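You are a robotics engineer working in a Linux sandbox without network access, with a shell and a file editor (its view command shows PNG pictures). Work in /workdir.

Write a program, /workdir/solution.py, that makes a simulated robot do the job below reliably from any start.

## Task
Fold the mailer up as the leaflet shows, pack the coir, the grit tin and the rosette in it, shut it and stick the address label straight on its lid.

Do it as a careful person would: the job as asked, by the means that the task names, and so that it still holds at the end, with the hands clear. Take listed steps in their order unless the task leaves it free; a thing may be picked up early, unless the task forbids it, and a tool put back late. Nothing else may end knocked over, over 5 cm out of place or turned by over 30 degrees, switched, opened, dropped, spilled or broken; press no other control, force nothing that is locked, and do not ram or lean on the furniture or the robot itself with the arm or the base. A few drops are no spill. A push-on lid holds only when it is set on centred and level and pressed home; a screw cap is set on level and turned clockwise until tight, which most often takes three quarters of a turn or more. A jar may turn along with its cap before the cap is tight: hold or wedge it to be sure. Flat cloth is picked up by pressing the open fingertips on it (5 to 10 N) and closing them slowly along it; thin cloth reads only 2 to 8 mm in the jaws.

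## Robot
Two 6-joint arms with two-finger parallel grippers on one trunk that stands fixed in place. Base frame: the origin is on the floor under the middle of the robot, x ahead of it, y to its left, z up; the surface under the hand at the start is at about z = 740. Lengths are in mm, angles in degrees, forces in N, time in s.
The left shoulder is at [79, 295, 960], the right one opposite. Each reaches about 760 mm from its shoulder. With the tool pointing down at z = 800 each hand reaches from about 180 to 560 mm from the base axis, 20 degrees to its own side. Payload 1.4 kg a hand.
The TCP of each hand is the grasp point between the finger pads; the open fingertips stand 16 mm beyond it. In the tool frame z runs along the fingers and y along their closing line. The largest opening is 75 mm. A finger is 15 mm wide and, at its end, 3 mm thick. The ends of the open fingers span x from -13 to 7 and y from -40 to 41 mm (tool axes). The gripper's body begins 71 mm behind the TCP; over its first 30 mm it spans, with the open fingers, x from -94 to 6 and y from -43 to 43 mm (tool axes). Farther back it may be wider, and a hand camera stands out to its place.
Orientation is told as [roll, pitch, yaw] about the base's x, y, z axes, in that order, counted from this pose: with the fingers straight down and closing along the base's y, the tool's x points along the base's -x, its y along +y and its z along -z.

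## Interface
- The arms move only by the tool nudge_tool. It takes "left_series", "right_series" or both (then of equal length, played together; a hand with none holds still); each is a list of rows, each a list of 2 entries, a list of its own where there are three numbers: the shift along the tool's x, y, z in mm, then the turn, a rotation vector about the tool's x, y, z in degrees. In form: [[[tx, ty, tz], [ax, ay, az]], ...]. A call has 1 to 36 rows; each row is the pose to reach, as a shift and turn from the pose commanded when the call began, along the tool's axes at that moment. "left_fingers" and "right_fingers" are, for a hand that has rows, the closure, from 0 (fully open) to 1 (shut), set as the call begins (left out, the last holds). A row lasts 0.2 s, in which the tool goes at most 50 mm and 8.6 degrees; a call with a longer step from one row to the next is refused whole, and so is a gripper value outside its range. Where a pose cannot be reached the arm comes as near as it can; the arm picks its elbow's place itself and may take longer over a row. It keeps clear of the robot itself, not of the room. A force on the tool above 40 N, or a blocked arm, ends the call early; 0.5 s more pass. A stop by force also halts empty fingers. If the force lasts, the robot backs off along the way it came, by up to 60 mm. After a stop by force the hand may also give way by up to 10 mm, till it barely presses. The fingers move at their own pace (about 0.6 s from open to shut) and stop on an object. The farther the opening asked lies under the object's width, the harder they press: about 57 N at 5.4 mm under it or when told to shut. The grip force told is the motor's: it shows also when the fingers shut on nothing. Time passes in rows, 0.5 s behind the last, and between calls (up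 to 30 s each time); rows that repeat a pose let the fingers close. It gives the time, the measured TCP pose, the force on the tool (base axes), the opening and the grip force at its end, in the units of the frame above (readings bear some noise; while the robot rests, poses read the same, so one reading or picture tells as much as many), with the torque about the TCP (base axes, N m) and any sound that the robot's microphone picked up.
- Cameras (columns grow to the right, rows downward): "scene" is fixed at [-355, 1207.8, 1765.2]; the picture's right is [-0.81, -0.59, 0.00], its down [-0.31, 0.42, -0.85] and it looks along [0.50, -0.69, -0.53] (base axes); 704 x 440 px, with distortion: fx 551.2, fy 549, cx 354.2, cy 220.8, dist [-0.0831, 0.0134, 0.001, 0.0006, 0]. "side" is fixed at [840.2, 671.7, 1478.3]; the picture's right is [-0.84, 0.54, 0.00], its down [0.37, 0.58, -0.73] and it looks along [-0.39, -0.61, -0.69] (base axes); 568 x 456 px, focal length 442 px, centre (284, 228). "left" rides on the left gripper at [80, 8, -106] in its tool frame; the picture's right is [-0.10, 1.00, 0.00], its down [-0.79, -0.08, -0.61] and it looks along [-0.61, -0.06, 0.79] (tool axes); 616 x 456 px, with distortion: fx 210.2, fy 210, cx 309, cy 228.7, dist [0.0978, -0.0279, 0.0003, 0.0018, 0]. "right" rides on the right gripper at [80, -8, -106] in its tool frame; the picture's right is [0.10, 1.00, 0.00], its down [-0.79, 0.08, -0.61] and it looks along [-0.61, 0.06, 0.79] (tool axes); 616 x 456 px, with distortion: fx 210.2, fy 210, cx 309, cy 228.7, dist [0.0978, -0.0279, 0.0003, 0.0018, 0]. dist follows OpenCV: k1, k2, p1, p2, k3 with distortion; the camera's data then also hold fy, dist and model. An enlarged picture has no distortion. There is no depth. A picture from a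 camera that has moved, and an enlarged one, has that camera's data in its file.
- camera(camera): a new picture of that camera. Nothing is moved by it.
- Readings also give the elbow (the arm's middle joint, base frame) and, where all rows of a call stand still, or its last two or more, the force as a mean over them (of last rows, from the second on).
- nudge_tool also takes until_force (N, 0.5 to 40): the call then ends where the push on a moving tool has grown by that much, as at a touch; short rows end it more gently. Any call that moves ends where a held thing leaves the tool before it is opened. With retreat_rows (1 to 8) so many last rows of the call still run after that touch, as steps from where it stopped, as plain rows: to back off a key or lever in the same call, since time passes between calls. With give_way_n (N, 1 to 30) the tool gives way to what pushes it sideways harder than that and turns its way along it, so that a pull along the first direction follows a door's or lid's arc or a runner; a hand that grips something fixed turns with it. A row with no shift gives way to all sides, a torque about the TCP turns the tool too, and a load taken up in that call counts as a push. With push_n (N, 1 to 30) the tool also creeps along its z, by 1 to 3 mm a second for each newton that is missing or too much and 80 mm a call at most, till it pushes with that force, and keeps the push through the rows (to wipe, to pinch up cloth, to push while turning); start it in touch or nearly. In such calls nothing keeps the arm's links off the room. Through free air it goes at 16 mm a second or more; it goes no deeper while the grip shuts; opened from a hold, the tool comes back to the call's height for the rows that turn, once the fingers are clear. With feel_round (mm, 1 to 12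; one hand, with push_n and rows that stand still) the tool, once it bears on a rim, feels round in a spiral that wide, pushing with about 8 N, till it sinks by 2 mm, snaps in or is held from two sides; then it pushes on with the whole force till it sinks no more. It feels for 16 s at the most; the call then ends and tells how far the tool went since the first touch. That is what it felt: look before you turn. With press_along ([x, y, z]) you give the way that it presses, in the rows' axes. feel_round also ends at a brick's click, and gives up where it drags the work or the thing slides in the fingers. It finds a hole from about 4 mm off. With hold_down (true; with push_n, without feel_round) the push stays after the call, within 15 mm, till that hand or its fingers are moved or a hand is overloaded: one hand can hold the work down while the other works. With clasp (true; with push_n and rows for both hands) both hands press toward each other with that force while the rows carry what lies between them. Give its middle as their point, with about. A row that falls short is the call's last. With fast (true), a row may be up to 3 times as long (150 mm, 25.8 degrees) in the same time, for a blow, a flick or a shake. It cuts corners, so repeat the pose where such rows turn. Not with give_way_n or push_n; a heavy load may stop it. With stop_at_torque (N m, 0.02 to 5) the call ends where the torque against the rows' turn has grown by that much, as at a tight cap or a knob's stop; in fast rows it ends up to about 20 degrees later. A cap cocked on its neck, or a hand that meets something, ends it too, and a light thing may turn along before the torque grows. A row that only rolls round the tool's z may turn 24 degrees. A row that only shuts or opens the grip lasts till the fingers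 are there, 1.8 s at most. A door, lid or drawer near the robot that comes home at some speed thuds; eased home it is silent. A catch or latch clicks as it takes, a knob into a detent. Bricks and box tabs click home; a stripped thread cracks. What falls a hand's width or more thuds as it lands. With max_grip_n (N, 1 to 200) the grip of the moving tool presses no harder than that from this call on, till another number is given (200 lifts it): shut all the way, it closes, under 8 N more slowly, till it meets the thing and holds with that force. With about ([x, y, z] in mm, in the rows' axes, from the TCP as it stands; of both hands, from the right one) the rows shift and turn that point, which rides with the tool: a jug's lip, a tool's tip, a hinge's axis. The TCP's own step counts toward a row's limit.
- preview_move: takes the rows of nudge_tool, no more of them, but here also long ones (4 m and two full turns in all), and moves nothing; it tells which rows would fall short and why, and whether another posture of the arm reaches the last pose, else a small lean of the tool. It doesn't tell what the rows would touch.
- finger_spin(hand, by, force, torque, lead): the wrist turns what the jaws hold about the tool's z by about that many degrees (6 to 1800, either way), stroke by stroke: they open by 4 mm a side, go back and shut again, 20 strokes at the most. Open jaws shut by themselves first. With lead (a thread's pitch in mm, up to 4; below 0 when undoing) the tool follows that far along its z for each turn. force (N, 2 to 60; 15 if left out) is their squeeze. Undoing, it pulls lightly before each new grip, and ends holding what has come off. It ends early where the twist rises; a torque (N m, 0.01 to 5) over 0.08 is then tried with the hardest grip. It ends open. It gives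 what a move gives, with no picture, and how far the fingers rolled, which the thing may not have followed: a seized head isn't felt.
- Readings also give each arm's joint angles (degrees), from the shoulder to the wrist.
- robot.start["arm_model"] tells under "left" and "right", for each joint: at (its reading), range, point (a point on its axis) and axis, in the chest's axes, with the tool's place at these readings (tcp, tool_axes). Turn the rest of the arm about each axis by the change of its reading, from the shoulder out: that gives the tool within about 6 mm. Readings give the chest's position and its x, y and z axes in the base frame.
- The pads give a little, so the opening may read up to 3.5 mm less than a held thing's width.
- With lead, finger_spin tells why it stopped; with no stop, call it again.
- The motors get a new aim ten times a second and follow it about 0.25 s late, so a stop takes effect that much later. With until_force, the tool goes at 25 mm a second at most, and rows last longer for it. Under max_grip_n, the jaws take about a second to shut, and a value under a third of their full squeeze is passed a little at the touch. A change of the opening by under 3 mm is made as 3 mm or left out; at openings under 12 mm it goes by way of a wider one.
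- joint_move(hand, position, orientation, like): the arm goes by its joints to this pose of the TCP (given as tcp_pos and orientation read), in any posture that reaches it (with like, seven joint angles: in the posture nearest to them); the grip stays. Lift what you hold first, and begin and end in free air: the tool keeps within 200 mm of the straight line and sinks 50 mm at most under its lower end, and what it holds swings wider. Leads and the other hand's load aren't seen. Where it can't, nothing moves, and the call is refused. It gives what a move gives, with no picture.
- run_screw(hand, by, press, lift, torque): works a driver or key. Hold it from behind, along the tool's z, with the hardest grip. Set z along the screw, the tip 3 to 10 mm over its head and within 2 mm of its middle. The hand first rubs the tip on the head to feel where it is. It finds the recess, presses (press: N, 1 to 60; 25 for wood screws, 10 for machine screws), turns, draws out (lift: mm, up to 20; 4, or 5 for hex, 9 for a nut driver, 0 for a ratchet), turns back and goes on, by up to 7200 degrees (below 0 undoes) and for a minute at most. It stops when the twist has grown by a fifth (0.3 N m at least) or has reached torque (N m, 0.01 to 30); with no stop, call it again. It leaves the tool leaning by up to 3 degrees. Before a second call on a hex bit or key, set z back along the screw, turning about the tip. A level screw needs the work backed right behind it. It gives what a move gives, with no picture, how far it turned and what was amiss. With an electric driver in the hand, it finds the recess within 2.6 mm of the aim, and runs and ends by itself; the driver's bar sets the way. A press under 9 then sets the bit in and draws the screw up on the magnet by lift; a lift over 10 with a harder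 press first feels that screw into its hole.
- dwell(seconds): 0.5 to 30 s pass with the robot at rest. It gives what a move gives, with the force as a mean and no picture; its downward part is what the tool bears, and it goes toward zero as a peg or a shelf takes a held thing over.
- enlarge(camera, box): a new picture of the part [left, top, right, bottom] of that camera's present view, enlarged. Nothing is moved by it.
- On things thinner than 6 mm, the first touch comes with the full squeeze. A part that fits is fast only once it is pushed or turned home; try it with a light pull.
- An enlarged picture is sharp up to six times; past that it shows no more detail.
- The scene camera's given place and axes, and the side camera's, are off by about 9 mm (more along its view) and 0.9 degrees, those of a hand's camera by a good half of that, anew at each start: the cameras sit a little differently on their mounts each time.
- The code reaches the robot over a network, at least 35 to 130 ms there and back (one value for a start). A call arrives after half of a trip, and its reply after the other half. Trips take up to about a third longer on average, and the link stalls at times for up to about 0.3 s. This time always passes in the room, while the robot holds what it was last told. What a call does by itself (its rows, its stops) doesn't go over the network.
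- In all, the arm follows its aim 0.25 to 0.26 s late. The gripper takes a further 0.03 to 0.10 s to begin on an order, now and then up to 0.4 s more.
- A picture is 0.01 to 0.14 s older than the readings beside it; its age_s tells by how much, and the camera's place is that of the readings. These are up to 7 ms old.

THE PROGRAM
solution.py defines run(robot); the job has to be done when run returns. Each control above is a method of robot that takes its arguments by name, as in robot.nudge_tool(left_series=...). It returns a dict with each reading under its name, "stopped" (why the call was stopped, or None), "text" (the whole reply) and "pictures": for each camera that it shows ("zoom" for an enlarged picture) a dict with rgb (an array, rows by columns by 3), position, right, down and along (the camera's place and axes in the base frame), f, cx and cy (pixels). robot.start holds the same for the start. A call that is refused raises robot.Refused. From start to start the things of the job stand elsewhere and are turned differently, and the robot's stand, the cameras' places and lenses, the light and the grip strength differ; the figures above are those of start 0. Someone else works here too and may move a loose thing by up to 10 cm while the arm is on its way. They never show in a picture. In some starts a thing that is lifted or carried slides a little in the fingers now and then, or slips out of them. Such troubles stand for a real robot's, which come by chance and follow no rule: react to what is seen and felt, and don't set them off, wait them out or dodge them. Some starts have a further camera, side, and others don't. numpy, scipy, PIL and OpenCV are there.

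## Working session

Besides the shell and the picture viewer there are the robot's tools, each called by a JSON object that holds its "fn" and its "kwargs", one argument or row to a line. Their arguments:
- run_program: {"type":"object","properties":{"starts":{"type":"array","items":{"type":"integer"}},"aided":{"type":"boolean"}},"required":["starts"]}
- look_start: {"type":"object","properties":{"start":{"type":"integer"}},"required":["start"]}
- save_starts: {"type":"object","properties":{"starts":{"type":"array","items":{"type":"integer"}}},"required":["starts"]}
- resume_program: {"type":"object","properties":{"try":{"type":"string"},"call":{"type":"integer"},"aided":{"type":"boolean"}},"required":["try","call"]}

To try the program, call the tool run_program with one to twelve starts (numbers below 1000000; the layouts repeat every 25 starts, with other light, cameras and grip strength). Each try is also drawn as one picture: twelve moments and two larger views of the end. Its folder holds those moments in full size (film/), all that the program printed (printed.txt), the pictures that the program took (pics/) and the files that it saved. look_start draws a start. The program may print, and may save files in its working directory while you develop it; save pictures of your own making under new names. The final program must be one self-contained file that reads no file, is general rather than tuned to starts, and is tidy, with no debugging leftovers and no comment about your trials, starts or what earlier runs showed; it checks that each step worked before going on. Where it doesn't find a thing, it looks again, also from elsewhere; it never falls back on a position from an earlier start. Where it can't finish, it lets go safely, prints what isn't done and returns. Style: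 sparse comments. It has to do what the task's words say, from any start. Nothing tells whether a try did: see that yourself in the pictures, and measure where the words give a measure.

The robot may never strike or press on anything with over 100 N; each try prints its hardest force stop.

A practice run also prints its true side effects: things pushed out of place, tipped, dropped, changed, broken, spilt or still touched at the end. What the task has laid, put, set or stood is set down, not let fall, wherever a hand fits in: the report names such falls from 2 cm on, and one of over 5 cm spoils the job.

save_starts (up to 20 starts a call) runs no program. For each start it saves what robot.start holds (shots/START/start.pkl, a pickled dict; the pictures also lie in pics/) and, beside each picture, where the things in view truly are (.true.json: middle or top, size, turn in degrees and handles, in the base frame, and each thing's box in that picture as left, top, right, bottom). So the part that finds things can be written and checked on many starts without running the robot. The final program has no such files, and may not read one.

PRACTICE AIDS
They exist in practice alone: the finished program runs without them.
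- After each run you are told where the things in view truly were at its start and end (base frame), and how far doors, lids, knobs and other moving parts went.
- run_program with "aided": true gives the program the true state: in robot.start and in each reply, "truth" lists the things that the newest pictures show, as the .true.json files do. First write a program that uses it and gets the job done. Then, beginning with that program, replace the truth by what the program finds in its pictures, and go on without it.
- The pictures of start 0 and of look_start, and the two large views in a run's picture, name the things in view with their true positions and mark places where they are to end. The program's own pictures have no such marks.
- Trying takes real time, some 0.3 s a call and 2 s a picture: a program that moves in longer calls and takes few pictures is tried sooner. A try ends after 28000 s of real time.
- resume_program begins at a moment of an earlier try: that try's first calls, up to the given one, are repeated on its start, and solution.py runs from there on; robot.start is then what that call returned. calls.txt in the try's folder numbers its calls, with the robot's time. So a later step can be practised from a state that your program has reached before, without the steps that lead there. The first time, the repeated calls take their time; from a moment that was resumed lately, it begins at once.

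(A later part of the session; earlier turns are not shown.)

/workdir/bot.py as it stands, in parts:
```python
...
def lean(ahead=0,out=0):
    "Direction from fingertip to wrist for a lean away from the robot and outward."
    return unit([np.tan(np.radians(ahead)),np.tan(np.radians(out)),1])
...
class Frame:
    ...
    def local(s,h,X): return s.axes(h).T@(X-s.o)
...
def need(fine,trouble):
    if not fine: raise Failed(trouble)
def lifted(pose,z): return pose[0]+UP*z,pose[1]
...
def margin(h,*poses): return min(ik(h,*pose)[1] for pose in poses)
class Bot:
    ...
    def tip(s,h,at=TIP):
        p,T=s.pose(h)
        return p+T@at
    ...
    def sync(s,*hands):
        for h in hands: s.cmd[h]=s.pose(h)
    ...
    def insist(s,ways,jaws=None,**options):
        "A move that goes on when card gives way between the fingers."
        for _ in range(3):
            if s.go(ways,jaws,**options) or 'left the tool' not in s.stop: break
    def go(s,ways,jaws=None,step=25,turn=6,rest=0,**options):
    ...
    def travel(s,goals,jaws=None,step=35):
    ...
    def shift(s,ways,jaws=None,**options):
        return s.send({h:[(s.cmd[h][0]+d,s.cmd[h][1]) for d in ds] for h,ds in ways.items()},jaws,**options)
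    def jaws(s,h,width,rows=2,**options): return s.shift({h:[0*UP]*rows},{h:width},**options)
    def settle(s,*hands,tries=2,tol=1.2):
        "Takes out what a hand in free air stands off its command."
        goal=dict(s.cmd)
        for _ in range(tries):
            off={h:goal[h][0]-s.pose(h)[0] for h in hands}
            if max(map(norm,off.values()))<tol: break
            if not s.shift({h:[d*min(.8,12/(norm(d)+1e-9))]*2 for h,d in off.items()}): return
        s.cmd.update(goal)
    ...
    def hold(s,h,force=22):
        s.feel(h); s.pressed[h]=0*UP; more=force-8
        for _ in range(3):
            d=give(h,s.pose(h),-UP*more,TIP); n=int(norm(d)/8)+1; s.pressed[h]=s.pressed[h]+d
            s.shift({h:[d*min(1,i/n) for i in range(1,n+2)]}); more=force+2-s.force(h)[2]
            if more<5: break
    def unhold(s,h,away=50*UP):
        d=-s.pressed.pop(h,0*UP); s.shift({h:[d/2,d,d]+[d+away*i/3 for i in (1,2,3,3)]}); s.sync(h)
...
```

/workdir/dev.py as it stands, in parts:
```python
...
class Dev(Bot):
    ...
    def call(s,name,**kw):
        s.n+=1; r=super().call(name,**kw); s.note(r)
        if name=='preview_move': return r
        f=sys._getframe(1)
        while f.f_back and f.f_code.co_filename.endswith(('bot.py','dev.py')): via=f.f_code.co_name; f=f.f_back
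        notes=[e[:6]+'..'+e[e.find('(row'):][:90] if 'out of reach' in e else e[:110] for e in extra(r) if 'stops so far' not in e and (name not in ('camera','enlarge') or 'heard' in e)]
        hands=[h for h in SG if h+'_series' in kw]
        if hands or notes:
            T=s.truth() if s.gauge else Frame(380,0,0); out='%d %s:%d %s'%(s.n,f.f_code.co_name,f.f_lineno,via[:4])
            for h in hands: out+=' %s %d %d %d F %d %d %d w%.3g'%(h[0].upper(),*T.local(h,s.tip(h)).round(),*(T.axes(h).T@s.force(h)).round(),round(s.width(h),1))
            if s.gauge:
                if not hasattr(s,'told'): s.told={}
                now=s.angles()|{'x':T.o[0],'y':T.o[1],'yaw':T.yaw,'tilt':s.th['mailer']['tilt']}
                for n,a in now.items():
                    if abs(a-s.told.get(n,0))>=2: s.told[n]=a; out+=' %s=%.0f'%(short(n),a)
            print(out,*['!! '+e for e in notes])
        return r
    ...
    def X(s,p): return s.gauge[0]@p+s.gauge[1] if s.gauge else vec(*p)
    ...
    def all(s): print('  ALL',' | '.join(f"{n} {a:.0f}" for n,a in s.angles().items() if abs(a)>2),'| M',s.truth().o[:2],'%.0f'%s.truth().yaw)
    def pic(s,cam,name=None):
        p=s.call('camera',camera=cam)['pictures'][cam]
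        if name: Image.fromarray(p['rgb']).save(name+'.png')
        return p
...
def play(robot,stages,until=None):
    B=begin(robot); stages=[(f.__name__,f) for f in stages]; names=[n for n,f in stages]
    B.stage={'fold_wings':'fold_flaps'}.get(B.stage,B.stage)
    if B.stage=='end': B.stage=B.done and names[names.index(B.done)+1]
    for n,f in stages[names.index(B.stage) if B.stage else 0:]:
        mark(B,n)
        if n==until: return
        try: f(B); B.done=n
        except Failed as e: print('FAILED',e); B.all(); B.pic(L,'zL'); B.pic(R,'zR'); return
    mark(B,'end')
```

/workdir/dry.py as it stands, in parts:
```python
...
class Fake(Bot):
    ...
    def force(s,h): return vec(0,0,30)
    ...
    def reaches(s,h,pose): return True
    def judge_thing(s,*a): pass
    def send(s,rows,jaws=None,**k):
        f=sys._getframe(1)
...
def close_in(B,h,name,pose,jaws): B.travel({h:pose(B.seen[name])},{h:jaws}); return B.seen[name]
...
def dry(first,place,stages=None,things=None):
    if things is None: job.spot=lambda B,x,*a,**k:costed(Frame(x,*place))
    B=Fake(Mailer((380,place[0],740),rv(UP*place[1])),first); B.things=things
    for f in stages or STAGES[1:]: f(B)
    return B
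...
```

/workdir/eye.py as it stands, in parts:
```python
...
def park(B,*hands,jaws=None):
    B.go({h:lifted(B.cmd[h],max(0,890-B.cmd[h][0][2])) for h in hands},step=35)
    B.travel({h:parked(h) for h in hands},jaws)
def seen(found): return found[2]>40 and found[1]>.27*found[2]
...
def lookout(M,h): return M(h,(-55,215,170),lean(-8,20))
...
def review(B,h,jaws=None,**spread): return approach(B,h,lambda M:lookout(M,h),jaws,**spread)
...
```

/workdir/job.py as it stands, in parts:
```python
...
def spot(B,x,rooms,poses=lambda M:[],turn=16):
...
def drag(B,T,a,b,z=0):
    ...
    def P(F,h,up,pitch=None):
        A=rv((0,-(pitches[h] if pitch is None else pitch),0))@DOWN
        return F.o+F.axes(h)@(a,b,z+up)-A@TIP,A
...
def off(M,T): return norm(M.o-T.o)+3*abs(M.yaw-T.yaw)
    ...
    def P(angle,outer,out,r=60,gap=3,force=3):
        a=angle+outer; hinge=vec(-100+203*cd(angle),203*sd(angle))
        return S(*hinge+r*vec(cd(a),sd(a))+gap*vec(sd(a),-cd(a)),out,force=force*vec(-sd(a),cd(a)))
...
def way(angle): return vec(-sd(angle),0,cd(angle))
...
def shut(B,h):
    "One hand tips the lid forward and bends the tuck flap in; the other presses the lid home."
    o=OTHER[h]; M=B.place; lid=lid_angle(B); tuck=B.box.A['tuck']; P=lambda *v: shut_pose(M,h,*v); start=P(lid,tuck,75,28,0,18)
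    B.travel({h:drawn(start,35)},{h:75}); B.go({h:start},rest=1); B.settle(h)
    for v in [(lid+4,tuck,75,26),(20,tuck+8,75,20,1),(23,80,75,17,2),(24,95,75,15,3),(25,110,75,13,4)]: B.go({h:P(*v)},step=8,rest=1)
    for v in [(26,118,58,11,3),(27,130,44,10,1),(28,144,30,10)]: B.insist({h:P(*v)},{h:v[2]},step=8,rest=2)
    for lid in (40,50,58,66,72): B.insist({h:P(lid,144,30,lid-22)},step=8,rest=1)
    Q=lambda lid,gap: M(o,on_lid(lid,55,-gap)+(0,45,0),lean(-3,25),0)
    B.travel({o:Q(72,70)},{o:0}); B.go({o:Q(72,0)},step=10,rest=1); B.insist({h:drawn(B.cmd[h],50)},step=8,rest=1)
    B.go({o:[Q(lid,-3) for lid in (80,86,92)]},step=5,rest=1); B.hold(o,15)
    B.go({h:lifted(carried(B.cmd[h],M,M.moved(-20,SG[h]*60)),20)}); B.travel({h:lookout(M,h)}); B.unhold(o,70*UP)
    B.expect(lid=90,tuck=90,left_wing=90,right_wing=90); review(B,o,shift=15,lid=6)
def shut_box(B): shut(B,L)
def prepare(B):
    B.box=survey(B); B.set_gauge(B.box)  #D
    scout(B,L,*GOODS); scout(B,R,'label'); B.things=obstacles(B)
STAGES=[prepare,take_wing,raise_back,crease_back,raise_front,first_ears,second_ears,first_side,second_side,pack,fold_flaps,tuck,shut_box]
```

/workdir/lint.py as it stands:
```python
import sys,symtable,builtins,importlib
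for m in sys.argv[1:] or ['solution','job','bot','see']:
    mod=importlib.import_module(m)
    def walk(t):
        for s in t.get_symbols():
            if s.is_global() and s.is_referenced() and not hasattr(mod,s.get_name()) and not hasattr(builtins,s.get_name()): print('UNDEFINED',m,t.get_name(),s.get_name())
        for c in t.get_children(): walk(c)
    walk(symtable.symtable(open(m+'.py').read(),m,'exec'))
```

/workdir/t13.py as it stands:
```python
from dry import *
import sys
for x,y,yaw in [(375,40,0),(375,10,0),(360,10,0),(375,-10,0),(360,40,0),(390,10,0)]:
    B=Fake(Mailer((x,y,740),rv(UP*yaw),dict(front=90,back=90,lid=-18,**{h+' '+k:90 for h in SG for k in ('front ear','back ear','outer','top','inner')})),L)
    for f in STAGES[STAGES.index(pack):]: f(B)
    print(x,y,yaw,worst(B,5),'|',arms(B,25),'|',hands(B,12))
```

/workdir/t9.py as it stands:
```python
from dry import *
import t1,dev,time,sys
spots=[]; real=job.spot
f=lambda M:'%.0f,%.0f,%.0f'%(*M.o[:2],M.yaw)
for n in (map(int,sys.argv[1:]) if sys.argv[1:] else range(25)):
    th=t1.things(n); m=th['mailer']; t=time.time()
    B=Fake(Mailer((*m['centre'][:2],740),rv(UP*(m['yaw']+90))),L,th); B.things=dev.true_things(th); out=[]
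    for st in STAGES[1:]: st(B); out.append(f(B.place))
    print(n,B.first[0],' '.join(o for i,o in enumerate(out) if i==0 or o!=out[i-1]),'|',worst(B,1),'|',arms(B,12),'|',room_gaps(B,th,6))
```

{"fn": "resume_program", "kwargs": {
  "try": "155_start13",
  "call": 421,
  "aided": true
}}

```text
start 13: the program ran to its end; ended at 792 s after 29 calls; force stops 0; side effects: none; picture: runs/156_start13/film.png
truly, at the start (base frame, mm): mailer middle [409.0, 68.0, 741.0], turned -92.0 degrees; coir middle [368.0, 440.0, 760.0], turned 103.0 degrees; mailer inside top [413.0, 68.0, 743.0], turned -92.0 degrees; grit tin middle [451.0, 459.0, 760.0], turned 103.0 degrees; rosette middle [533.0, 477.0, 766.0], turned 103.0 degrees; address label middle [503.0, -289.0, 815.0], turned -79.0 degrees; label feeder middle [539.0, -282.0, 777.0], turned -79.0 degrees; mailer right inner wall middle [403.0, -145.0, 741.0], turned to 0.0 degrees (shut 90.0, open 0.0); goods board middle [451.0, 459.0, 744.0], turned 103.0 degrees; mailer right wall top middle [404.0, -107.0, 741.0], turned to 0.0 degrees (shut 90.0, open 0.0); mailer right front ear middle [308.0, -58.0, 741.0], turned to -0.0 degrees (shut 90.0, open 0.0); mailer right outer wall middle [405.0, -70.0, 741.0], turned to 0.0 degrees (shut 90.0, open 0.0); mailer right back ear middle [502.0, -63.0, 741.0], turned to 0.0 degrees (shut 90.0, open 0.0); mailer left inner wall middle [415.0, 281.0, 741.0], turned to 0.0 degrees (shut 90.0, open 0.0)
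truly, at the end (base frame, mm): mailer middle [423.0, 1.0, 741.0], turned -93.0 degrees; grit tin middle [416.0, 18.0, 754.0], turned 26.0 degrees; address label middle [503.0, -289.0, 815.0], turned -79.0 degrees; mailer right wall top middle [417.0, -99.0, 811.0], turned to 85.7 degrees (shut 90.0, open 0.0); mailer left wall top middle [429.0, 101.0, 811.0], turned to 82.7 degrees (shut 90.0, open 0.0); mailer right outer wall middle [417.0, -103.0, 776.0], turned to 89.6 degrees (shut 90.0, open 0.0); mailer right lid wing middle [418.0, -92.0, 782.0], turned to 89.2 degrees (shut 90.0, open 0.0); mailer right inner wall middle [417.0, -96.0, 777.0], turned to 93.7 degrees (shut 90.0, open 0.0); mailer left outer wall middle [429.0, 104.0, 776.0], turned to 89.6 degrees (shut 90.0, open 0.0); mailer left lid wing middle [429.0, 93.0, 782.0], turned to 89.2 degrees (shut 90.0, open 0.0); mailer left inner wall middle [429.0, 97.0, 777.0], turned to 96.7 degrees (shut 90.0, open 0.0); mailer lid middle [424.0, 1.0, 808.0], turned to 91.5 degrees (shut 90.0, open 0.0); label feeder middle [539.0, -282.0, 777.0], turned -79.0 degrees; mailer front wall middle [358.0, 4.0, 776.0], turned to 89.3 degrees (shut 90.0, open 0.0); mailer tuck flap middle [362.0, 4.0, 775.0], turned to 88.1 degrees (shut 90.0, open 0.0); mailer back wall middle [486.0, -3.0, 776.0], turned to 90.6 degrees (shut 90.0, open 0.0)
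truly, parts that move: mailer right inner wall turns from 90 (shut) to 0 (open) degrees: 0 at the start, 0 to 93.7 on the way, 93.7 at the end; mailer right wall top turns from 90 (shut) to 0 (open) degrees: 0 at the start, 0 to 85.8 on the way, 85.7 at the end; mailer right front ear turns from 90 (shut) to 0 (open) degrees: -0 at the start, -0 to -0 on the way, -0 at the end; mailer right outer wall turns from 90 (shut) to 0 (open) degrees: 0 at the start, 0 to 89.6 on the way, 89.6 at the end; mailer right back ear turns from 90 (shut) to 0 (open) degrees: 0 at the start, 0 to 0 on the way, 0 at the end; mailer left inner wall turns from 90 (shut) to 0 (open) degrees: 0 at the start, 0 to 96.7 on the way, 96.7 at the end; mailer front wall turns from 90 (shut) to 0 (open) degrees: 89.7 at the start, 88.8 to 89.8 on the way, 89.3 at the end; mailer left wall top turns from 90 (shut) to 0 (open) degrees: 82.6 at the start, 82.6 to 82.7 on the way, 82.7 at the end
```

```bash
cd /workdir && ./lg | grep -v "sett\|approach"
```

```text
== shut_box /421 t=742
422 shut:322 trav L 70 9 287 F -8 8 -6 w74.9
423 shut:322 go L 83 8 255 F 1 -3 4 w74.9
426 shut:323 go L 69 10 240 F 7 -7 3 w74.9 lid=-0 tuck=56
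427 shut:323 go L 14 12 210 F 7 -6 4 w74.9 back=91 lid=20 tuck=63
428 shut:323 go L 10 13 189 F -5 6 0 w74.9 lid=23 tuck=81
429 shut:323 go L 11 13 175 F -7 6 1 w74.9 lid=25 tuck=95
430 shut:323 go L 16 14 163 F -8 6 2 w74.9 tuck=110
431 shut:324 insi L -2 14 156 F -7 6 2 w58.1 lid=29 tuck=105 Rwin=86 x=404 y=6 yaw=-2
432 shut:324 insi L -10 14 149 F -2 1 7 w44.5 lid=32 tuck=108 x=408
433 shut:324 insi L -10 15 144 F -1 -1 8 w28.5 lid=39 tuck=128 Lwin=88 Rwin=88 !! stopped in row 3 (left hand): the held thing left the tool; the commanded pose is now the measured one
434 shut:324 insi L -10 14 142 F -3 3 7 w28.5
435 shut:325 insi L -25 15 125 F 3 -5 4 w28.5 lid=53
436 shut:325 insi L -33 14 111 F 3 -4 1 w29.2 lid=62 tuck=124
437 shut:325 insi L -38 14 100 F 1 -3 2 w29.2 lid=68
438 shut:325 insi L -44 14 92 F -1 1 4 w29.2 lid=72 tuck=118 x=411
439 shut:325 insi L -47 14 82 F -1 0 4 w29.2 lid=78 tuck=115
440 shut:327 trav R 12 42 153 F -7 5 -2 w0 x=413 y=3
441 shut:327 go R -13 47 87 F 3 1 7 w0 lid=80
442 shut:327 insi L -84 13 111 F 3 -4 -2 w28.9 tuck=97
443 shut:328 go R -15 46 71 F -4 5 16 w0 lid=92 tuck=88
444 shut:328 hold R -15 47 72 F -3 4 11 w0
445 shut:328 hold R -15 48 70 F 1 1 17 w0
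446 shut:329 go L -105 73 135 F 0 -3 -2 w28.9
447 shut:329 trav L -84 218 168 F 0 0 0 w28.9
448 shut:329 unho R -12 44 136 F 2 -1 -4 w0
450 shut:330 LOOK R q0.47 err -3 2 r-0.6 t0 lid=92/92 Ltop=91/83 Linn=88/97
== end /450 t=792
450 792.4 s camera
```

```bash
cd /workdir && python3 - <<'E'
s=open('/workdir/job.py').read()
a=s.index("    for v in [(lid+4,tuck,75,26)"); b=s.index("    for lid in (40,50")
s=s[:a]+'''    B.go({h:[P(lid+4,tuck,75,26),P(20,tuck+8,75,20,1),P(22,80,75,17,2)]},step=8,rest=1)
    for v in [(22,92,62,14,3),(22,106,53,12,3),(22,120,46,10,2),(23,133,38,9,1),(24,148,28,8)]: B.insist({h:P(*v)},{h:v[2]},step=8,rest=1)
'''+s[b:]
s=s.replace("for lid in (40,50,58,66,72): B.insist({h:P(lid,144,30,lid-22)},step=8,rest=1)","for lid in (36,48,58,66,72): B.insist({h:P(lid,148,28,lid-20)},step=8,rest=1)")
open('/workdir/job.py','w').write(s)
E
python3 t13.py | sed -n 2p
```

```text
375 10 0  |  | 
```

{"fn": "resume_program", "kwargs": {
  "try": "155_start13",
  "call": 421,
  "aided": true
}}

```text
start 13: the program ran to its end; ended at 788 s after 26 calls; force stops 0; side effects: none; picture: runs/157_start13/film.png
truly, at the start (base frame, mm): mailer middle [409.0, 68.0, 741.0], turned -92.0 degrees; coir middle [368.0, 440.0, 760.0], turned 103.0 degrees; mailer inside top [413.0, 68.0, 743.0], turned -92.0 degrees; grit tin middle [451.0, 459.0, 760.0], turned 103.0 degrees; rosette middle [533.0, 477.0, 766.0], turned 103.0 degrees; address label middle [503.0, -289.0, 815.0], turned -79.0 degrees; label feeder middle [539.0, -282.0, 777.0], turned -79.0 degrees; mailer right inner wall middle [403.0, -145.0, 741.0], turned to 0.0 degrees (shut 90.0, open 0.0); goods board middle [451.0, 459.0, 744.0], turned 103.0 degrees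; mailer right wall top middle [404.0, -107.0, 741.0], turned to 0.0 degrees (shut 90.0, open 0.0); mailer right front ear middle [308.0, -58.0, 741.0], turned to -0.0 degrees (shut 90.0, open 0.0); mailer right outer wall middle [405.0, -70.0, 741.0], turned to 0.0 degrees (shut 90.0, open 0.0); mailer right back ear middle [502.0, -63.0, 741.0], turned to 0.0 degrees (shut 90.0, open 0.0); mailer left inner wall middle [415.0, 281.0, 741.0], turned to 0.0 degrees (shut 90.0, open 0.0)
truly, at the end (base frame, mm): mailer middle [396.0, 5.0, 741.0], turned -91.0 degrees; coir middle [391.0, -38.0, 754.0], turned -91.0 degrees; mailer inside top [400.0, 5.0, 743.0], turned -91.0 degrees; grit tin middle [392.0, 22.0, 754.0], turned 29.0 degrees; address label middle [503.0, -289.0, 815.0], turned -79.0 degrees; mailer left wall top middle [398.0, 105.0, 811.0], turned to 82.7 degrees (shut 90.0, open 0.0); mailer right wall top middle [395.0, -95.0, 811.0], turned to 86.3 degrees (shut 90.0, open 0.0); mailer left outer wall middle [398.0, 109.0, 776.0], turned to 89.6 degrees (shut 90.0, open 0.0); mailer right front ear middle [359.0, -94.0, 775.0], turned to 89.6 degrees (shut 90.0, open 0.0); mailer left lid wing middle [398.0, 97.0, 782.0], turned to 89.2 degrees (shut 90.0, open 0.0); mailer left inner wall middle [398.0, 102.0, 777.0], turned to 96.7 degrees (shut 90.0, open 0.0); mailer right outer wall middle [395.0, -98.0, 776.0], turned to 89.6 degrees (shut 90.0, open 0.0); mailer right lid wing middle [395.0, -87.0, 782.0], turned to 89.2 degrees (shut 90.0, open 0.0); mailer right inner wall middle [395.0, -91.0, 777.0], turned to 93.1 degrees (shut 90.0, open 0.0); mailer right back ear middle [429.0, -95.0, 774.0], turned to 89.6 degrees (shut 90.0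, open 0.0); mailer lid middle [397.0, 5.0, 808.0], turned to 91.0 degrees (shut 90.0, open 0.0)
truly, parts that move: mailer right inner wall turns from 90 (shut) to 0 (open) degrees: 0 at the start, 0 to 93.6 on the way, 93.1 at the end; mailer right wall top turns from 90 (shut) to 0 (open) degrees: 0 at the start, 0 to 86.8 on the way, 86.3 at the end; mailer right front ear turns from 90 (shut) to 0 (open) degrees: -0 at the start, -0 to 89.6 on the way, 89.6 at the end; mailer right outer wall turns from 90 (shut) to 0 (open) degrees: 0 at the start, 0 to 89.6 on the way, 89.6 at the end; mailer right back ear turns from 90 (shut) to 0 (open) degrees: 0 at the start, 0 to 89.6 on the way, 89.6 at the end; mailer left inner wall turns from 90 (shut) to 0 (open) degrees: 0 at the start, 0 to 96.7 on the way, 96.7 at the end; mailer left lid wing turns from 90 (shut) to 0 (open) degrees: 85 at the start, 85 to 89.2 on the way, 89.2 at the end; mailer left wall top turns from 90 (shut) to 0 (open) degrees: 82.6 at the start, 82.6 to 82.7 on the way, 82.7 at the end
```

```bash
cd /workdir && ./lg | grep -v "sett\|approach"
```

```text
== shut_box /421 t=742
422 shut:322 trav L 70 9 287 F -8 8 -6 w74.9
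423 shut:322 go L 83 8 257 F 0 -1 3 w74.9
425 shut:323 go L 11 12 192 F 0 0 4 w74.9 lid=24 tuck=77
426 shut:324 insi L 9 12 179 F -7 6 0 w62 tuck=92
427 shut:324 insi L 8 11 169 F -6 6 3 w53 tuck=105 x=392
428 shut:324 insi L 8 11 158 F -8 6 1 w46 tuck=118
429 shut:324 insi L 11 10 151 F -7 5 3 w38.2 tuck=128
430 shut:324 insi L 18 11 146 F -7 5 4 w26.1 back=91 tuck=148
431 shut:325 insi L 17 8 137 F 5 -4 6 w27.3 tuck=153
432 shut:325 insi L -4 9 118 F 4 -4 2 w26.9 lid=46 Lwin=88 Rwin=88
433 shut:325 insi L -11 10 105 F 3 -6 1 w26.9 lid=57
434 shut:325 insi L -15 10 96 F 1 1 4 w26.9 lid=64 x=389
435 shut:325 insi L -17 10 87 F -1 2 6 w26.9 lid=70
436 shut:327 trav R 33 46 153 F -8 5 -1 w0
437 shut:327 go R 9 47 91 F -1 1 6 w0 lid=72
438 shut:327 insi L -55 11 113 F 3 -6 -3 w26.5 tuck=103 x=387
439 shut:328 go R 11 46 72 F -1 1 12 w0 lid=91 tuck=91
440 shut:328 hold R 12 46 72 F -1 2 11 w0
441 shut:328 hold R 11 47 71 F 0 0 16 w0
442 shut:329 go L -75 71 135 F 0 -5 -2 w26.5
443 shut:329 trav L -45 217 169 F -6 1 -2 w26.5
444 shut:329 trav L -50 215 169 F 6 1 0 w26.5
445 shut:329 unho R 12 45 136 F 0 0 -3 w0
447 shut:330 LOOK R q0.41 err 0 2 r-0.3 t0 lid=89/91? Ltop=91/83 Linn=88/97 Rbe=83/90
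== end /447 t=788
447 787.9 s camera
```

```bash
cd /workdir && python3 - <<'E'
s=open('/workdir/job.py').read()
a=s.index("def shut_box")
s=s[:a]+'''def shut_box(B): shut(B,L)
def label_pose(F,grip,tilt,z,back=0,a=0):
    "The right hand on the label's free end, which is bent up by tilt; z is the height of the bend."
    slew,side=grip; end=way(90-tilt); up=end*cd(slew)+(0,sd(slew),0)
    return F(R,vec(a-15.3,0,z)+end*15+up*back,up,np.cross(way(-tilt),up)*side)
PEEL=[(25,73,24),(12,75),(9,85,12)]
def label_grips(F):
    "How far the hand slews round the label's end and which way up it is, the best first."
    worth=lambda grip: min(10,margin(R,*[label_pose(F,grip,*v) for v in PEEL]))-abs(grip[0])/6
    return sorted([(slew,side) for slew in range(-55,56,5) for side in (1,-1)],key=worth,reverse=True)
def stick_pose(M,grip,z,back=0): return label_pose(M,grip,36,70+z,back,61.3-np.sqrt(61.3**2-min(z,36)**2))
def press_pose(M,a,b,z): return M(L,(a,b,70+z),lean(5,20),0)
def turn_box(B):
    "Turns the shut box so that the hand with the label can reach its lid."
    grip=label_grips(B.seen['label'])[0]
    poses=lambda M:[(R,stick_pose(M,grip,*v)) for v in ((65,),(2,),(2,40))]+[(L,press_pose(M,32,-33,10))]
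    T=spot(B,410,[(-80,80,-120,120,0)],poses,48)
    print(grip,T.o,T.yaw,T.cost)  #D
    for _ in range(3):
        if off(B.place,T)>25: drag(B,T,0,75,70)
def peel(B):
    "Pinches the end of the label that stands over the feeder, and lifts it off nearly flat."
    park(B,L,R); F=close_in(B,R,'label',lambda F:F(R,(-45,0,165),lean(-10,0)),30); grips=label_grips(F)
    grip=next((g for g in grips[:14] if all(B.reaches(R,label_pose(F,g,*v)) for v in PEEL)),grips[0]); P=lambda *v: label_pose(F,grip,*v); B.grip=grip
    B.travel({R:P(35,110,30)},{R:30}); B.travel({R:P(*PEEL[0])}); B.settle(R); B.go({R:[P(22,74),P(*PEEL[1])]},step=10,rest=1); B.settle(R)
    B.jaws(R,14); B.jaws(R,0,4)
    for v in [(11,77,5),(10,80,10),(9,85,14),(9,95,16),(12,110,16)]:
        B.go({R:P(*v)},step=10,rest=2); need(B.force(R)[2]>-13,'the label does not come off')
    B.travel({R:P(35,150,0,-8)})
def stick(B):
    "Lays the label's far end on the lid, pins it and draws the fingers off the near end."
    grip=B.grip; low=max(2,.9*(abs(grip[0])-25)); M=review(B,L,0)
    B.travel({R:stick_pose(M,grip,65)}); B.settle(R); B.pic(L,'a1')
    B.travel({L:M(L,(40,110,170),lean(0,15),-90)}); B.pic(L,'a2'); B.pic(R,'a3')
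    B.go({R:[stick_pose(M,grip,z) for z in np.linspace(36,low,4)]},step=4,rest=2); B.pic(L,'a4')
    B.travel({L:press_pose(M,32,10,40)}); B.go({L:press_pose(M,32,5,8)},rest=1); B.hold(L,12)
    B.jaws(R,12); B.go({R:stick_pose(M,grip,low,40)},step=5,rest=1); B.unhold(L,25*UP); B.go({R:stick_pose(M,grip,65,50)}); B.travel({R:lookout(M,R)})
    B.pic(R,'a5')
def press(B):
    M=B.place
    for a,b in [(0,0),(-30,0),(-30,33),(0,33),(30,33),(30,0),(30,-33),(0,-33),(-30,-33)]:
        B.go({L:[lifted(B.cmd[L],max(0,TABLE+85-B.tip(L)[2])),press_pose(M,a,b,15),press_pose(M,a,b,3)]},step=15); B.shift({L:[0*UP]*5},push_n=12,along=-UP); B.sync(L)
    B.go({L:press_pose(M,0,0,60)}); review(B,L); B.pic(L,'a6'); B.pic(R,'a7')
'''+s[s.index("def prepare"):]
s=s.replace("tuck,shut_box]","tuck,shut_box,turn_box,peel,stick,press]")
open('/workdir/job.py','w').write(s)
s=open('/workdir/dev.py').read()
s=s.replace("    B.stage={'fold_wings'","    if 'label' not in B.seen and B.stage and B.gauge: t=B.th['address label']; B.seen['label']=Frame(*B.X(t['centre'])[:2],t['yaw']+90)\n    B.stage={'fold_wings'")
s=s.replace("            print(out,*['!! '+e for e in notes])","""            t=s.th.get('address label')
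            if t and 'address label' in s.fresh and s.gauge and f.f_code.co_name in ('peel','stick','press'):
                F=s.seen['label'] if f.f_code.co_name=='peel' else T; now='lab %d %d %d r%.0f t%.0f %s'%(*F.local(L,s.X(t['centre'])),t['yaw']+90-F.yaw,t['tilt'],t.get('foot_top_z',''))
                if now!=getattr(s,'lab',''): s.lab=now; out+=' '+now
            print(out,*['!! '+e for e in notes])""")
open('/workdir/dev.py','w').write(s)
s=open('/workdir/dry.py').read()
s=s.replace("    def judge_thing(s,*a): pass","    def judge_thing(s,*a): pass\n    def pic(s,*a): pass")
open('/workdir/dry.py','w').write(s)
E
python3 lint.py job; python3 t9.py 13 2 0 4 | sed 's/fold_ear[^ ]* [^ ]*//g'
```

```text
(30, 1) [410.   0. 740.] 0 -25.0
13 l 310,60,-0 405,40,-0 405,36,-0 385,30,-0 385,80,-4 375,10,-0 410,0,-0 |  | drag:31[11] drag:33[11] | 
(30, 1) [410.   0. 740.] 0 -25.0
2 l 295,30,4 390,-30,-0 390,-34,-0 385,-30,-4 355,30,4 375,10,-0 410,0,-0 |  | drag:31[11] drag:33[11] tow:133[-5] let_go:180[-32] | pinch_wing:69L[-2 goods/root+] pinch_wing:70L[-2 goods/root+] raise_side:189R[0 feeder/body]
(-15, -1) [410.   0. 740.] 0 -25.0
0 l 310,60,-0 390,10,-0 390,6,-0 385,0,-0 385,100,-0 375,10,-0 410,0,-0 |   | drag:31[11] drag:33[11] stick:367[-18] | pinch_wing:69L[-16 goods/fin+] pinch_wing:70L[-19 goods/fin+]  
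(15, 1) [410.   0. 740.] 8 -17.0
4 l 310,90,-0 375,100,8 376,96,8 385,110,-0 355,140,-4 375,10,-0 410,0,8 | pinch_wing:67L -2J4 raise_back:100L -4J6 crease_back:108R -2far crease_back:110L -3J6 crease_back:110R -1far crease_back:111L 0J6 crease_back:112L 1J6 crease_back:112R -2J4    | drag:31[11] drag:33[11] | 
```

{"fn": "resume_program", "kwargs": {
  "try": "157_start13",
  "call": 447,
  "aided": true
}}

```text
start 13: the program ran to its end; ended at 811 s after 21 calls; force stops 0; side effects: parcel label is still touched; picture: runs/158_start13/film.png
truly, at the start (base frame, mm): mailer middle [409.0, 68.0, 741.0], turned -92.0 degrees; coir middle [368.0, 440.0, 760.0], turned 103.0 degrees; mailer inside top [413.0, 68.0, 743.0], turned -92.0 degrees; grit tin middle [451.0, 459.0, 760.0], turned 103.0 degrees; rosette middle [533.0, 477.0, 766.0], turned 103.0 degrees; address label middle [503.0, -289.0, 815.0], turned -79.0 degrees; label feeder middle [539.0, -282.0, 777.0], turned -79.0 degrees; mailer right inner wall middle [403.0, -145.0, 741.0], turned to 0.0 degrees (shut 90.0, open 0.0); goods board middle [451.0, 459.0, 744.0], turned 103.0 degrees; mailer right wall top middle [404.0, -107.0, 741.0], turned to 0.0 degrees (shut 90.0, open 0.0); mailer right front ear middle [308.0, -58.0, 741.0], turned to -0.0 degrees (shut 90.0, open 0.0); mailer right outer wall middle [405.0, -70.0, 741.0], turned to 0.0 degrees (shut 90.0, open 0.0); mailer right back ear middle [502.0, -63.0, 741.0], turned to 0.0 degrees (shut 90.0, open 0.0); mailer left inner wall middle [415.0, 281.0, 741.0], turned to 0.0 degrees (shut 90.0, open 0.0)
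truly, at the end (base frame, mm): mailer middle [396.0, 5.0, 741.0], turned -91.0 degrees; grit tin middle [392.0, 22.0, 754.0], turned 29.0 degrees; address label middle [491.0, -298.0, 818.0], turned -79.0 degrees; label feeder middle [527.0, -291.0, 777.0], turned -79.0 degrees; mailer right wall top middle [395.0, -95.0, 811.0], turned to 86.3 degrees (shut 90.0, open 0.0); mailer right outer wall middle [395.0, -98.0, 776.0], turned to 89.6 degrees (shut 90.0, open 0.0); mailer right inner wall middle [395.0, -91.0, 777.0], turned to 93.1 degrees (shut 90.0, open 0.0); mailer right lid wing middle [395.0, -87.0, 782.0], turned to 89.2 degrees (shut 90.0, open 0.0); mailer left wall top middle [398.0, 105.0, 811.0], turned to 82.7 degrees (shut 90.0, open 0.0); mailer left outer wall middle [398.0, 109.0, 776.0], turned to 89.6 degrees (shut 90.0, open 0.0); mailer left inner wall middle [398.0, 102.0, 777.0], turned to 96.7 degrees (shut 90.0, open 0.0); mailer left lid wing middle [398.0, 97.0, 782.0], turned to 89.2 degrees (shut 90.0, open 0.0); goods board middle [451.0, 459.0, 744.0], turned 103.0 degrees; mailer back wall middle [460.0, 4.0, 776.0], turned to 91.1 degrees (shut 90.0, open 0.0); mailer lid middle [397.0, 5.0, 808.0], turned to 91.0 degrees (shut 90.0, open 0.0); mailer front wall middle [332.0, 6.0, 776.0], turned to 89.3 degrees (shut 90.0, open 0.0)
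truly, parts that move: mailer right inner wall turns from 90 (shut) to 0 (open) degrees: 0 at the start, 0 to 93.6 on the way, 93.1 at the end; mailer right wall top turns from 90 (shut) to 0 (open) degrees: 0 at the start, 0 to 86.8 on the way, 86.3 at the end; mailer right front ear turns from 90 (shut) to 0 (open) degrees: -0 at the start, -0 to 89.6 on the way, 89.6 at the end; mailer right outer wall turns from 90 (shut) to 0 (open) degrees: 0 at the start, 0 to 89.6 on the way, 89.6 at the end; mailer right back ear turns from 90 (shut) to 0 (open) degrees: 0 at the start, 0 to 89.6 on the way, 89.6 at the end; mailer left inner wall turns from 90 (shut) to 0 (open) degrees: 0 at the start, 0 to 96.7 on the way, 96.7 at the end; mailer left lid wing turns from 90 (shut) to 0 (open) degrees: 85 at the start, 85 to 89.2 on the way, 89.2 at the end; mailer left wall top turns from 90 (shut) to 0 (open) degrees: 82.6 at the start, 82.6 to 82.7 on the way, 82.7 at the end
```

```bash
cd /workdir && ./lg | grep -v "approach"; grep -l "^near" runs/*/log.txt | tail -4 | while read f; do echo $f; grep -B1 -A9 "^near" $f | cut -c1-140; done
```

```text
== turn_box /447 t=788
(30, 1) [410.   0. 740.] 0 -25.0
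== peel /447 t=788
448 park:5 go L -51 214 169 F 4 1 0 w26.5 R -57 216 172 F 5 0 0 w0
449 park:6 trav L -86 289 172 F -3 -1 -3 w26.5 R -91 305 178 F -6 -1 -2 w0
450 close_in:88 trav R 66 303 171 F -8 1 -1 w30
451 close_in:88 trav R 66 302 167 F -1 0 2 w30
452 SPY label err [-2.6 -0.6] r0.6 [503.0, -289.0, 815.0] 0
456 peel:355 trav R 64 318 131 F 0 0 3 w30 lab 2 0 75 r-2 t0 [814.0, 816.0]
457 peel:355 trav R 65 315 86 F -2 -2 4 w30
458 peel:355 sett R 66 315 87 F 0 -1 1 w30
459 peel:355 go R 82 300 78 F 1 1 4 w30
460 peel:355 sett R 80 300 78 F 1 2 4 w30
461 peel:356 jaws R 80 300 78 F -2 0 4 w14
462 peel:356 jaws R 80 299 79 F 2 1 3 w0.4 lab 2 0 78 r-2 t0 [814.0, 822.0]
463 peel:358 go R 79 301 79 F 10 -5 0 w0.4
464 peel:358 go R 75 304 79 F 12 -8 -5 w0.4 lab -1 -2 78 r-2 t0 [814.0, 822.0]
465 peel:358 go R 72 307 80 F 7 -6 -4 w0.4 lab -7 -5 78 r-2 t0 [814.0, 822.0]
466 peel:358 go R 69 309 82 F 7 -4 -20 w0.4 lab -10 -6 78 r-2 t0 [814.0, 823.0]
FAILED the label does not come off
  ALL front 89 | back 91 | lid 91 | tuck 91 | left front ear 90 | left back ear 90 | left wing 89 | left outer 90 | left top 83 | left inner 97 | right front ear 90 | right back ear 90 | right wing 89 | right outer 90 | right top 86 | right inner 93 | M [387.3
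468 811.1 s camera
runs/132_start15/log.txt
    #388 right hand out of reach, approached as far as the .. (row 6: the arm would meet the robot's body; short by 11.0 mm and 5.0 degrees)
near [-58.  25.  95.] th 18.2 F [1. 1. 3.] w35.7 label [ 0.  0. 75.] -100.0 0 [814.0, 816.0] True [412.0, -327.0] M [   7.  -409.4] -87.0
    #389 right hand out of reach, approached as far as the .. (row 1: the arm would meet the robot's body; short by 8.0 mm and 1.0 degrees)
in [-57.  24.  94.] th 17.4 F [-0. -1. -1.] w35.7 label [ 0.  0. 75.] -100.0 0 [814.0, 816.0] True [412.0, -327.0] M [   7.  -409.4] -87.0
shut [-55.  25.  94.] th 17.2 F [-0. -0.  3.] w0.0 label [ 0.  0. 75.] -100.0 0 [814.0, 816.0] True [412.0, -327.0] M [   7.  -409.4] -87.0
    #392 right hand out of reach, approached as far as the .. (row 1: the arm would meet the robot's body; short by 10.0 mm and 2.0 degrees)
up [-55.  25.  94.] th 17.2 F [-1. -0.  4.] w0.0 label [ 0.  0. 75.] -100.0 0 [814.0, 816.0] True [412.0, -327.0] M [   7.  -409.4] -87.0
up [-38.   1. 160.] th 23.5 F [ 1. -4. -4.] w0.0 label [ 0.  0. 75.] -100.0 0 [814.0, 816.0] True [412.0, -327.0] M [   7.  -409.4] -87.0
== peeled /393 t=724
over [-29.   0. 136.] th 21.8 F [-3. -2.  6.] w0.0 label [-99. 397.  75.] -100.0 0 [814.0, 816.0] True [412.0, -327.0] M [0. 0.] -87.0
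110 [-24.   1. 114.] th 21.7 F [-3. -1.  5.] w0.0 label [-99. 397.  75.] -100.0 0 [814.0, 816.0] True [412.0, -327.0] M [0. 0.] -87.0
runs/135_start15/log.txt
    #402 right hand out of reach, approached as far as the .. (row 3: the arm would meet the robot's body; short by 7.0 mm and 3.0 degrees)
near [-53.  17.  91.] th 18.6 F [0. 0. 3.] w30.4 label [ 0.  0. 75.] -100.0 0 [814.0, 816.0] True [412.0, -327.0] M [   7.  -409.4] -87.0
    #403 right hand out of reach, approached as far as the .. (row 1: the arm would meet the robot's body; short by 6.0 mm and 1.0 degrees)
in [-50.  17.  90.] th 17.7 F [-1. -1.  3.] w30.4 label [ 0.  0. 75.] -100.0 0 [814.0, 816.0] True [412.0, -327.0] M [   7.  -409.4] -87.0
shut [-50.  17.  90.] th 17.2 F [-1. -1. -0.] w0.0 label [ 0.  0. 75.] -100.0 0 [814.0, 816.0] True [412.0, -327.0] M [   7.  -409.4] -87.0
    #406 right hand out of reach, approached as far as the .. (row 2: the arm would meet the robot's body; short by 8.0 mm and 1.0 degrees)
up [-46.  12.  93.] th 16.3 F [-2. -1.  4.] w0.0 label [ 0.  0. 75.] -100.0 0 [814.0, 816.0] True [412.0, -327.0] M [   7.  -409.4] -87.0
up [-31.   3. 162.] th 33.3 F [ 0.  0. -5.] w0.0 label [ 0.  0. 75.] -100.0 0 [814.0, 816.0] True [412.0, -327.0] M [   7.  -409.4] -87.0
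== peeled /407 t=726
over [-17.   0. 144.] th 35.0 F [-5. -3.  4.] w0.0 label [-99. 397.  75.] -100.0 0 [814.0, 816.0] True [412.0, -327.0] M [0. 0.] -87.0
80 [-16.  -0. 123.] th 34.9 F [ 2.  1. -0.] w0.0 label [-99. 397.  75.] -100.0 0 [814.0, 816.0] True [412.0, -327.0] M [0. 0.] -87.0
runs/136_start15/log.txt
(-30, -1) 5.0
near [-60.  -2. 100.] th 29.9 F [-2. -1.  2.] w30.1 label [ 0.  0. 75.] -100.0 0 [814.0, 816.0] True [412.0, -327.0] M [   7.  -409.4] -87.0
in [-32.   2.  79.] th 18.6 F [-2.  1.  4.] w30.1 label [ 0.  0. 75.] -100.0 0 [814.0, 816.0] True [412.0, -327.0] M [   7.  -409.4] -87.0
shut [-30.  -0.  80.] th 16.3 F [1. 1. 0.] w0.3 label [ 0.  0. 79.] -100.0 0 [814.0, 824.0] True [412.0, -327.0] M [   7.  -409.4] -87.0
up [-36.  -9. 103.] th 26.2 F [  4.  -1. -19.] w0.3 label [-6. -9. 96.] -98.0 11 [823.0, 849.0] True [400.0, -314.0] M [   7.  -409.4] -87.0
up [-36. -19. 130.] th 45.1 F [  4.   2. -21.] w0.3 label [-11. -19. 115.] -99.0 25 [830.0, 881.0] True [385.0, -300.0] M [   7.  -409.4] -8
== peeled /414 t=755
    #415 right hand out of reach, approached as far as the ..1 (row 11: joint 4 at its end (1 is at the shoulder); short by 31.0 mm and 1.0 
over [-39.  55.  93.] th 42.4 F [  4.   7. -13.] w0.3 label [-19.  69.  86.] -98.0 0 [814.0, 837.0] True [475.0, 8.0] M [0. 0.] -87.0
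    #418 right hand out of reach, approached as far as the .. (row 3: joint 4 at its end (1 is at the shoulder); short by 6.0 mm and 1.0 deg
80 [-34.  46.  94.] th 41.5 F [ -3. -13. -10.] w0.3 label [-12.  59.  89.] -100.0 3 [817.0, 842.0] True [478.0, 16.0] M [  1.6 -87. ] -22.0
runs/137_start15/log.txt
(-50, -1) -0.4628411850367993
near [-41. -20.  85.] th 25.1 F [-0. -4.  4.] w30.1 label [ 0.  0. 75.] -100.0 0 [814.0, 816.0] True [412.0, -327.0] M [   7.  -409.4] -87.0
in [-30.   0.  78.] th 12.2 F [ 1.  1. -2.] w30.1 label [ 0.  0. 75.] -100.0 0 [814.0, 816.0] True [412.0, -327.0] M [   7.  -409.4] -87.0
shut [-31.  -0.  80.] th 11.9 F [-1. -4.  3.] w0.3 label [ 0.  0. 78.] -100.0 0 [814.0, 822.0] True [412.0, -326.0] M [   7.  -409.4] -87.0
== pinched /417 t=752
(11, 77, 5) [-31.  -3.  80.] th 10.2 F [  4. -11.   1.] w0.3 label [-0. -1. 78.] -100.0 0 [814.0, 821.0] True [411.0, -326.0] M [   7.  -409
(10, 80, 10) [-35.  -7.  79.] th 9.3 F [  5. -10.  -2.] w0.3 label [-5. -5. 78.] -101.0 0 [814.0, 822.0] True [408.0, -321.0] M [   7.  -409
(9, 85, 14) [-39. -12.  89.] th 8.9 F [ 1. -5.  1.] w0.3 label [ -9. -12.  87.] -101.0 13 [816.0, 838.0] True [406.0, -318.0] M [   7.  -409
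(9, 95, 16) [-42. -13.  98.] th 9.0 F [ 1.  2. -4.] w0.3 label [-11. -11.  96.] -100.0 13 [825.0, 846.0] True [406.0, -318.0] M [   7.  -409
(12, 110, 16) [-40. -14. 117.] th 11.6 F [ 0.  4. -4.] w0.3 label [ -9. -14. 114.] -100.0 11 [845.0, 863.0] True [406.0, -318.0] M [   7.  -
up [-36.  -2. 162.] th 34.2 F [ 1.  4. -2.] w0.3 label [ -8.  -2. 155.] -100.0 12 [879.0, 912.0] True [406.0, -318.0] M [   7.  -409.4] -87.
```

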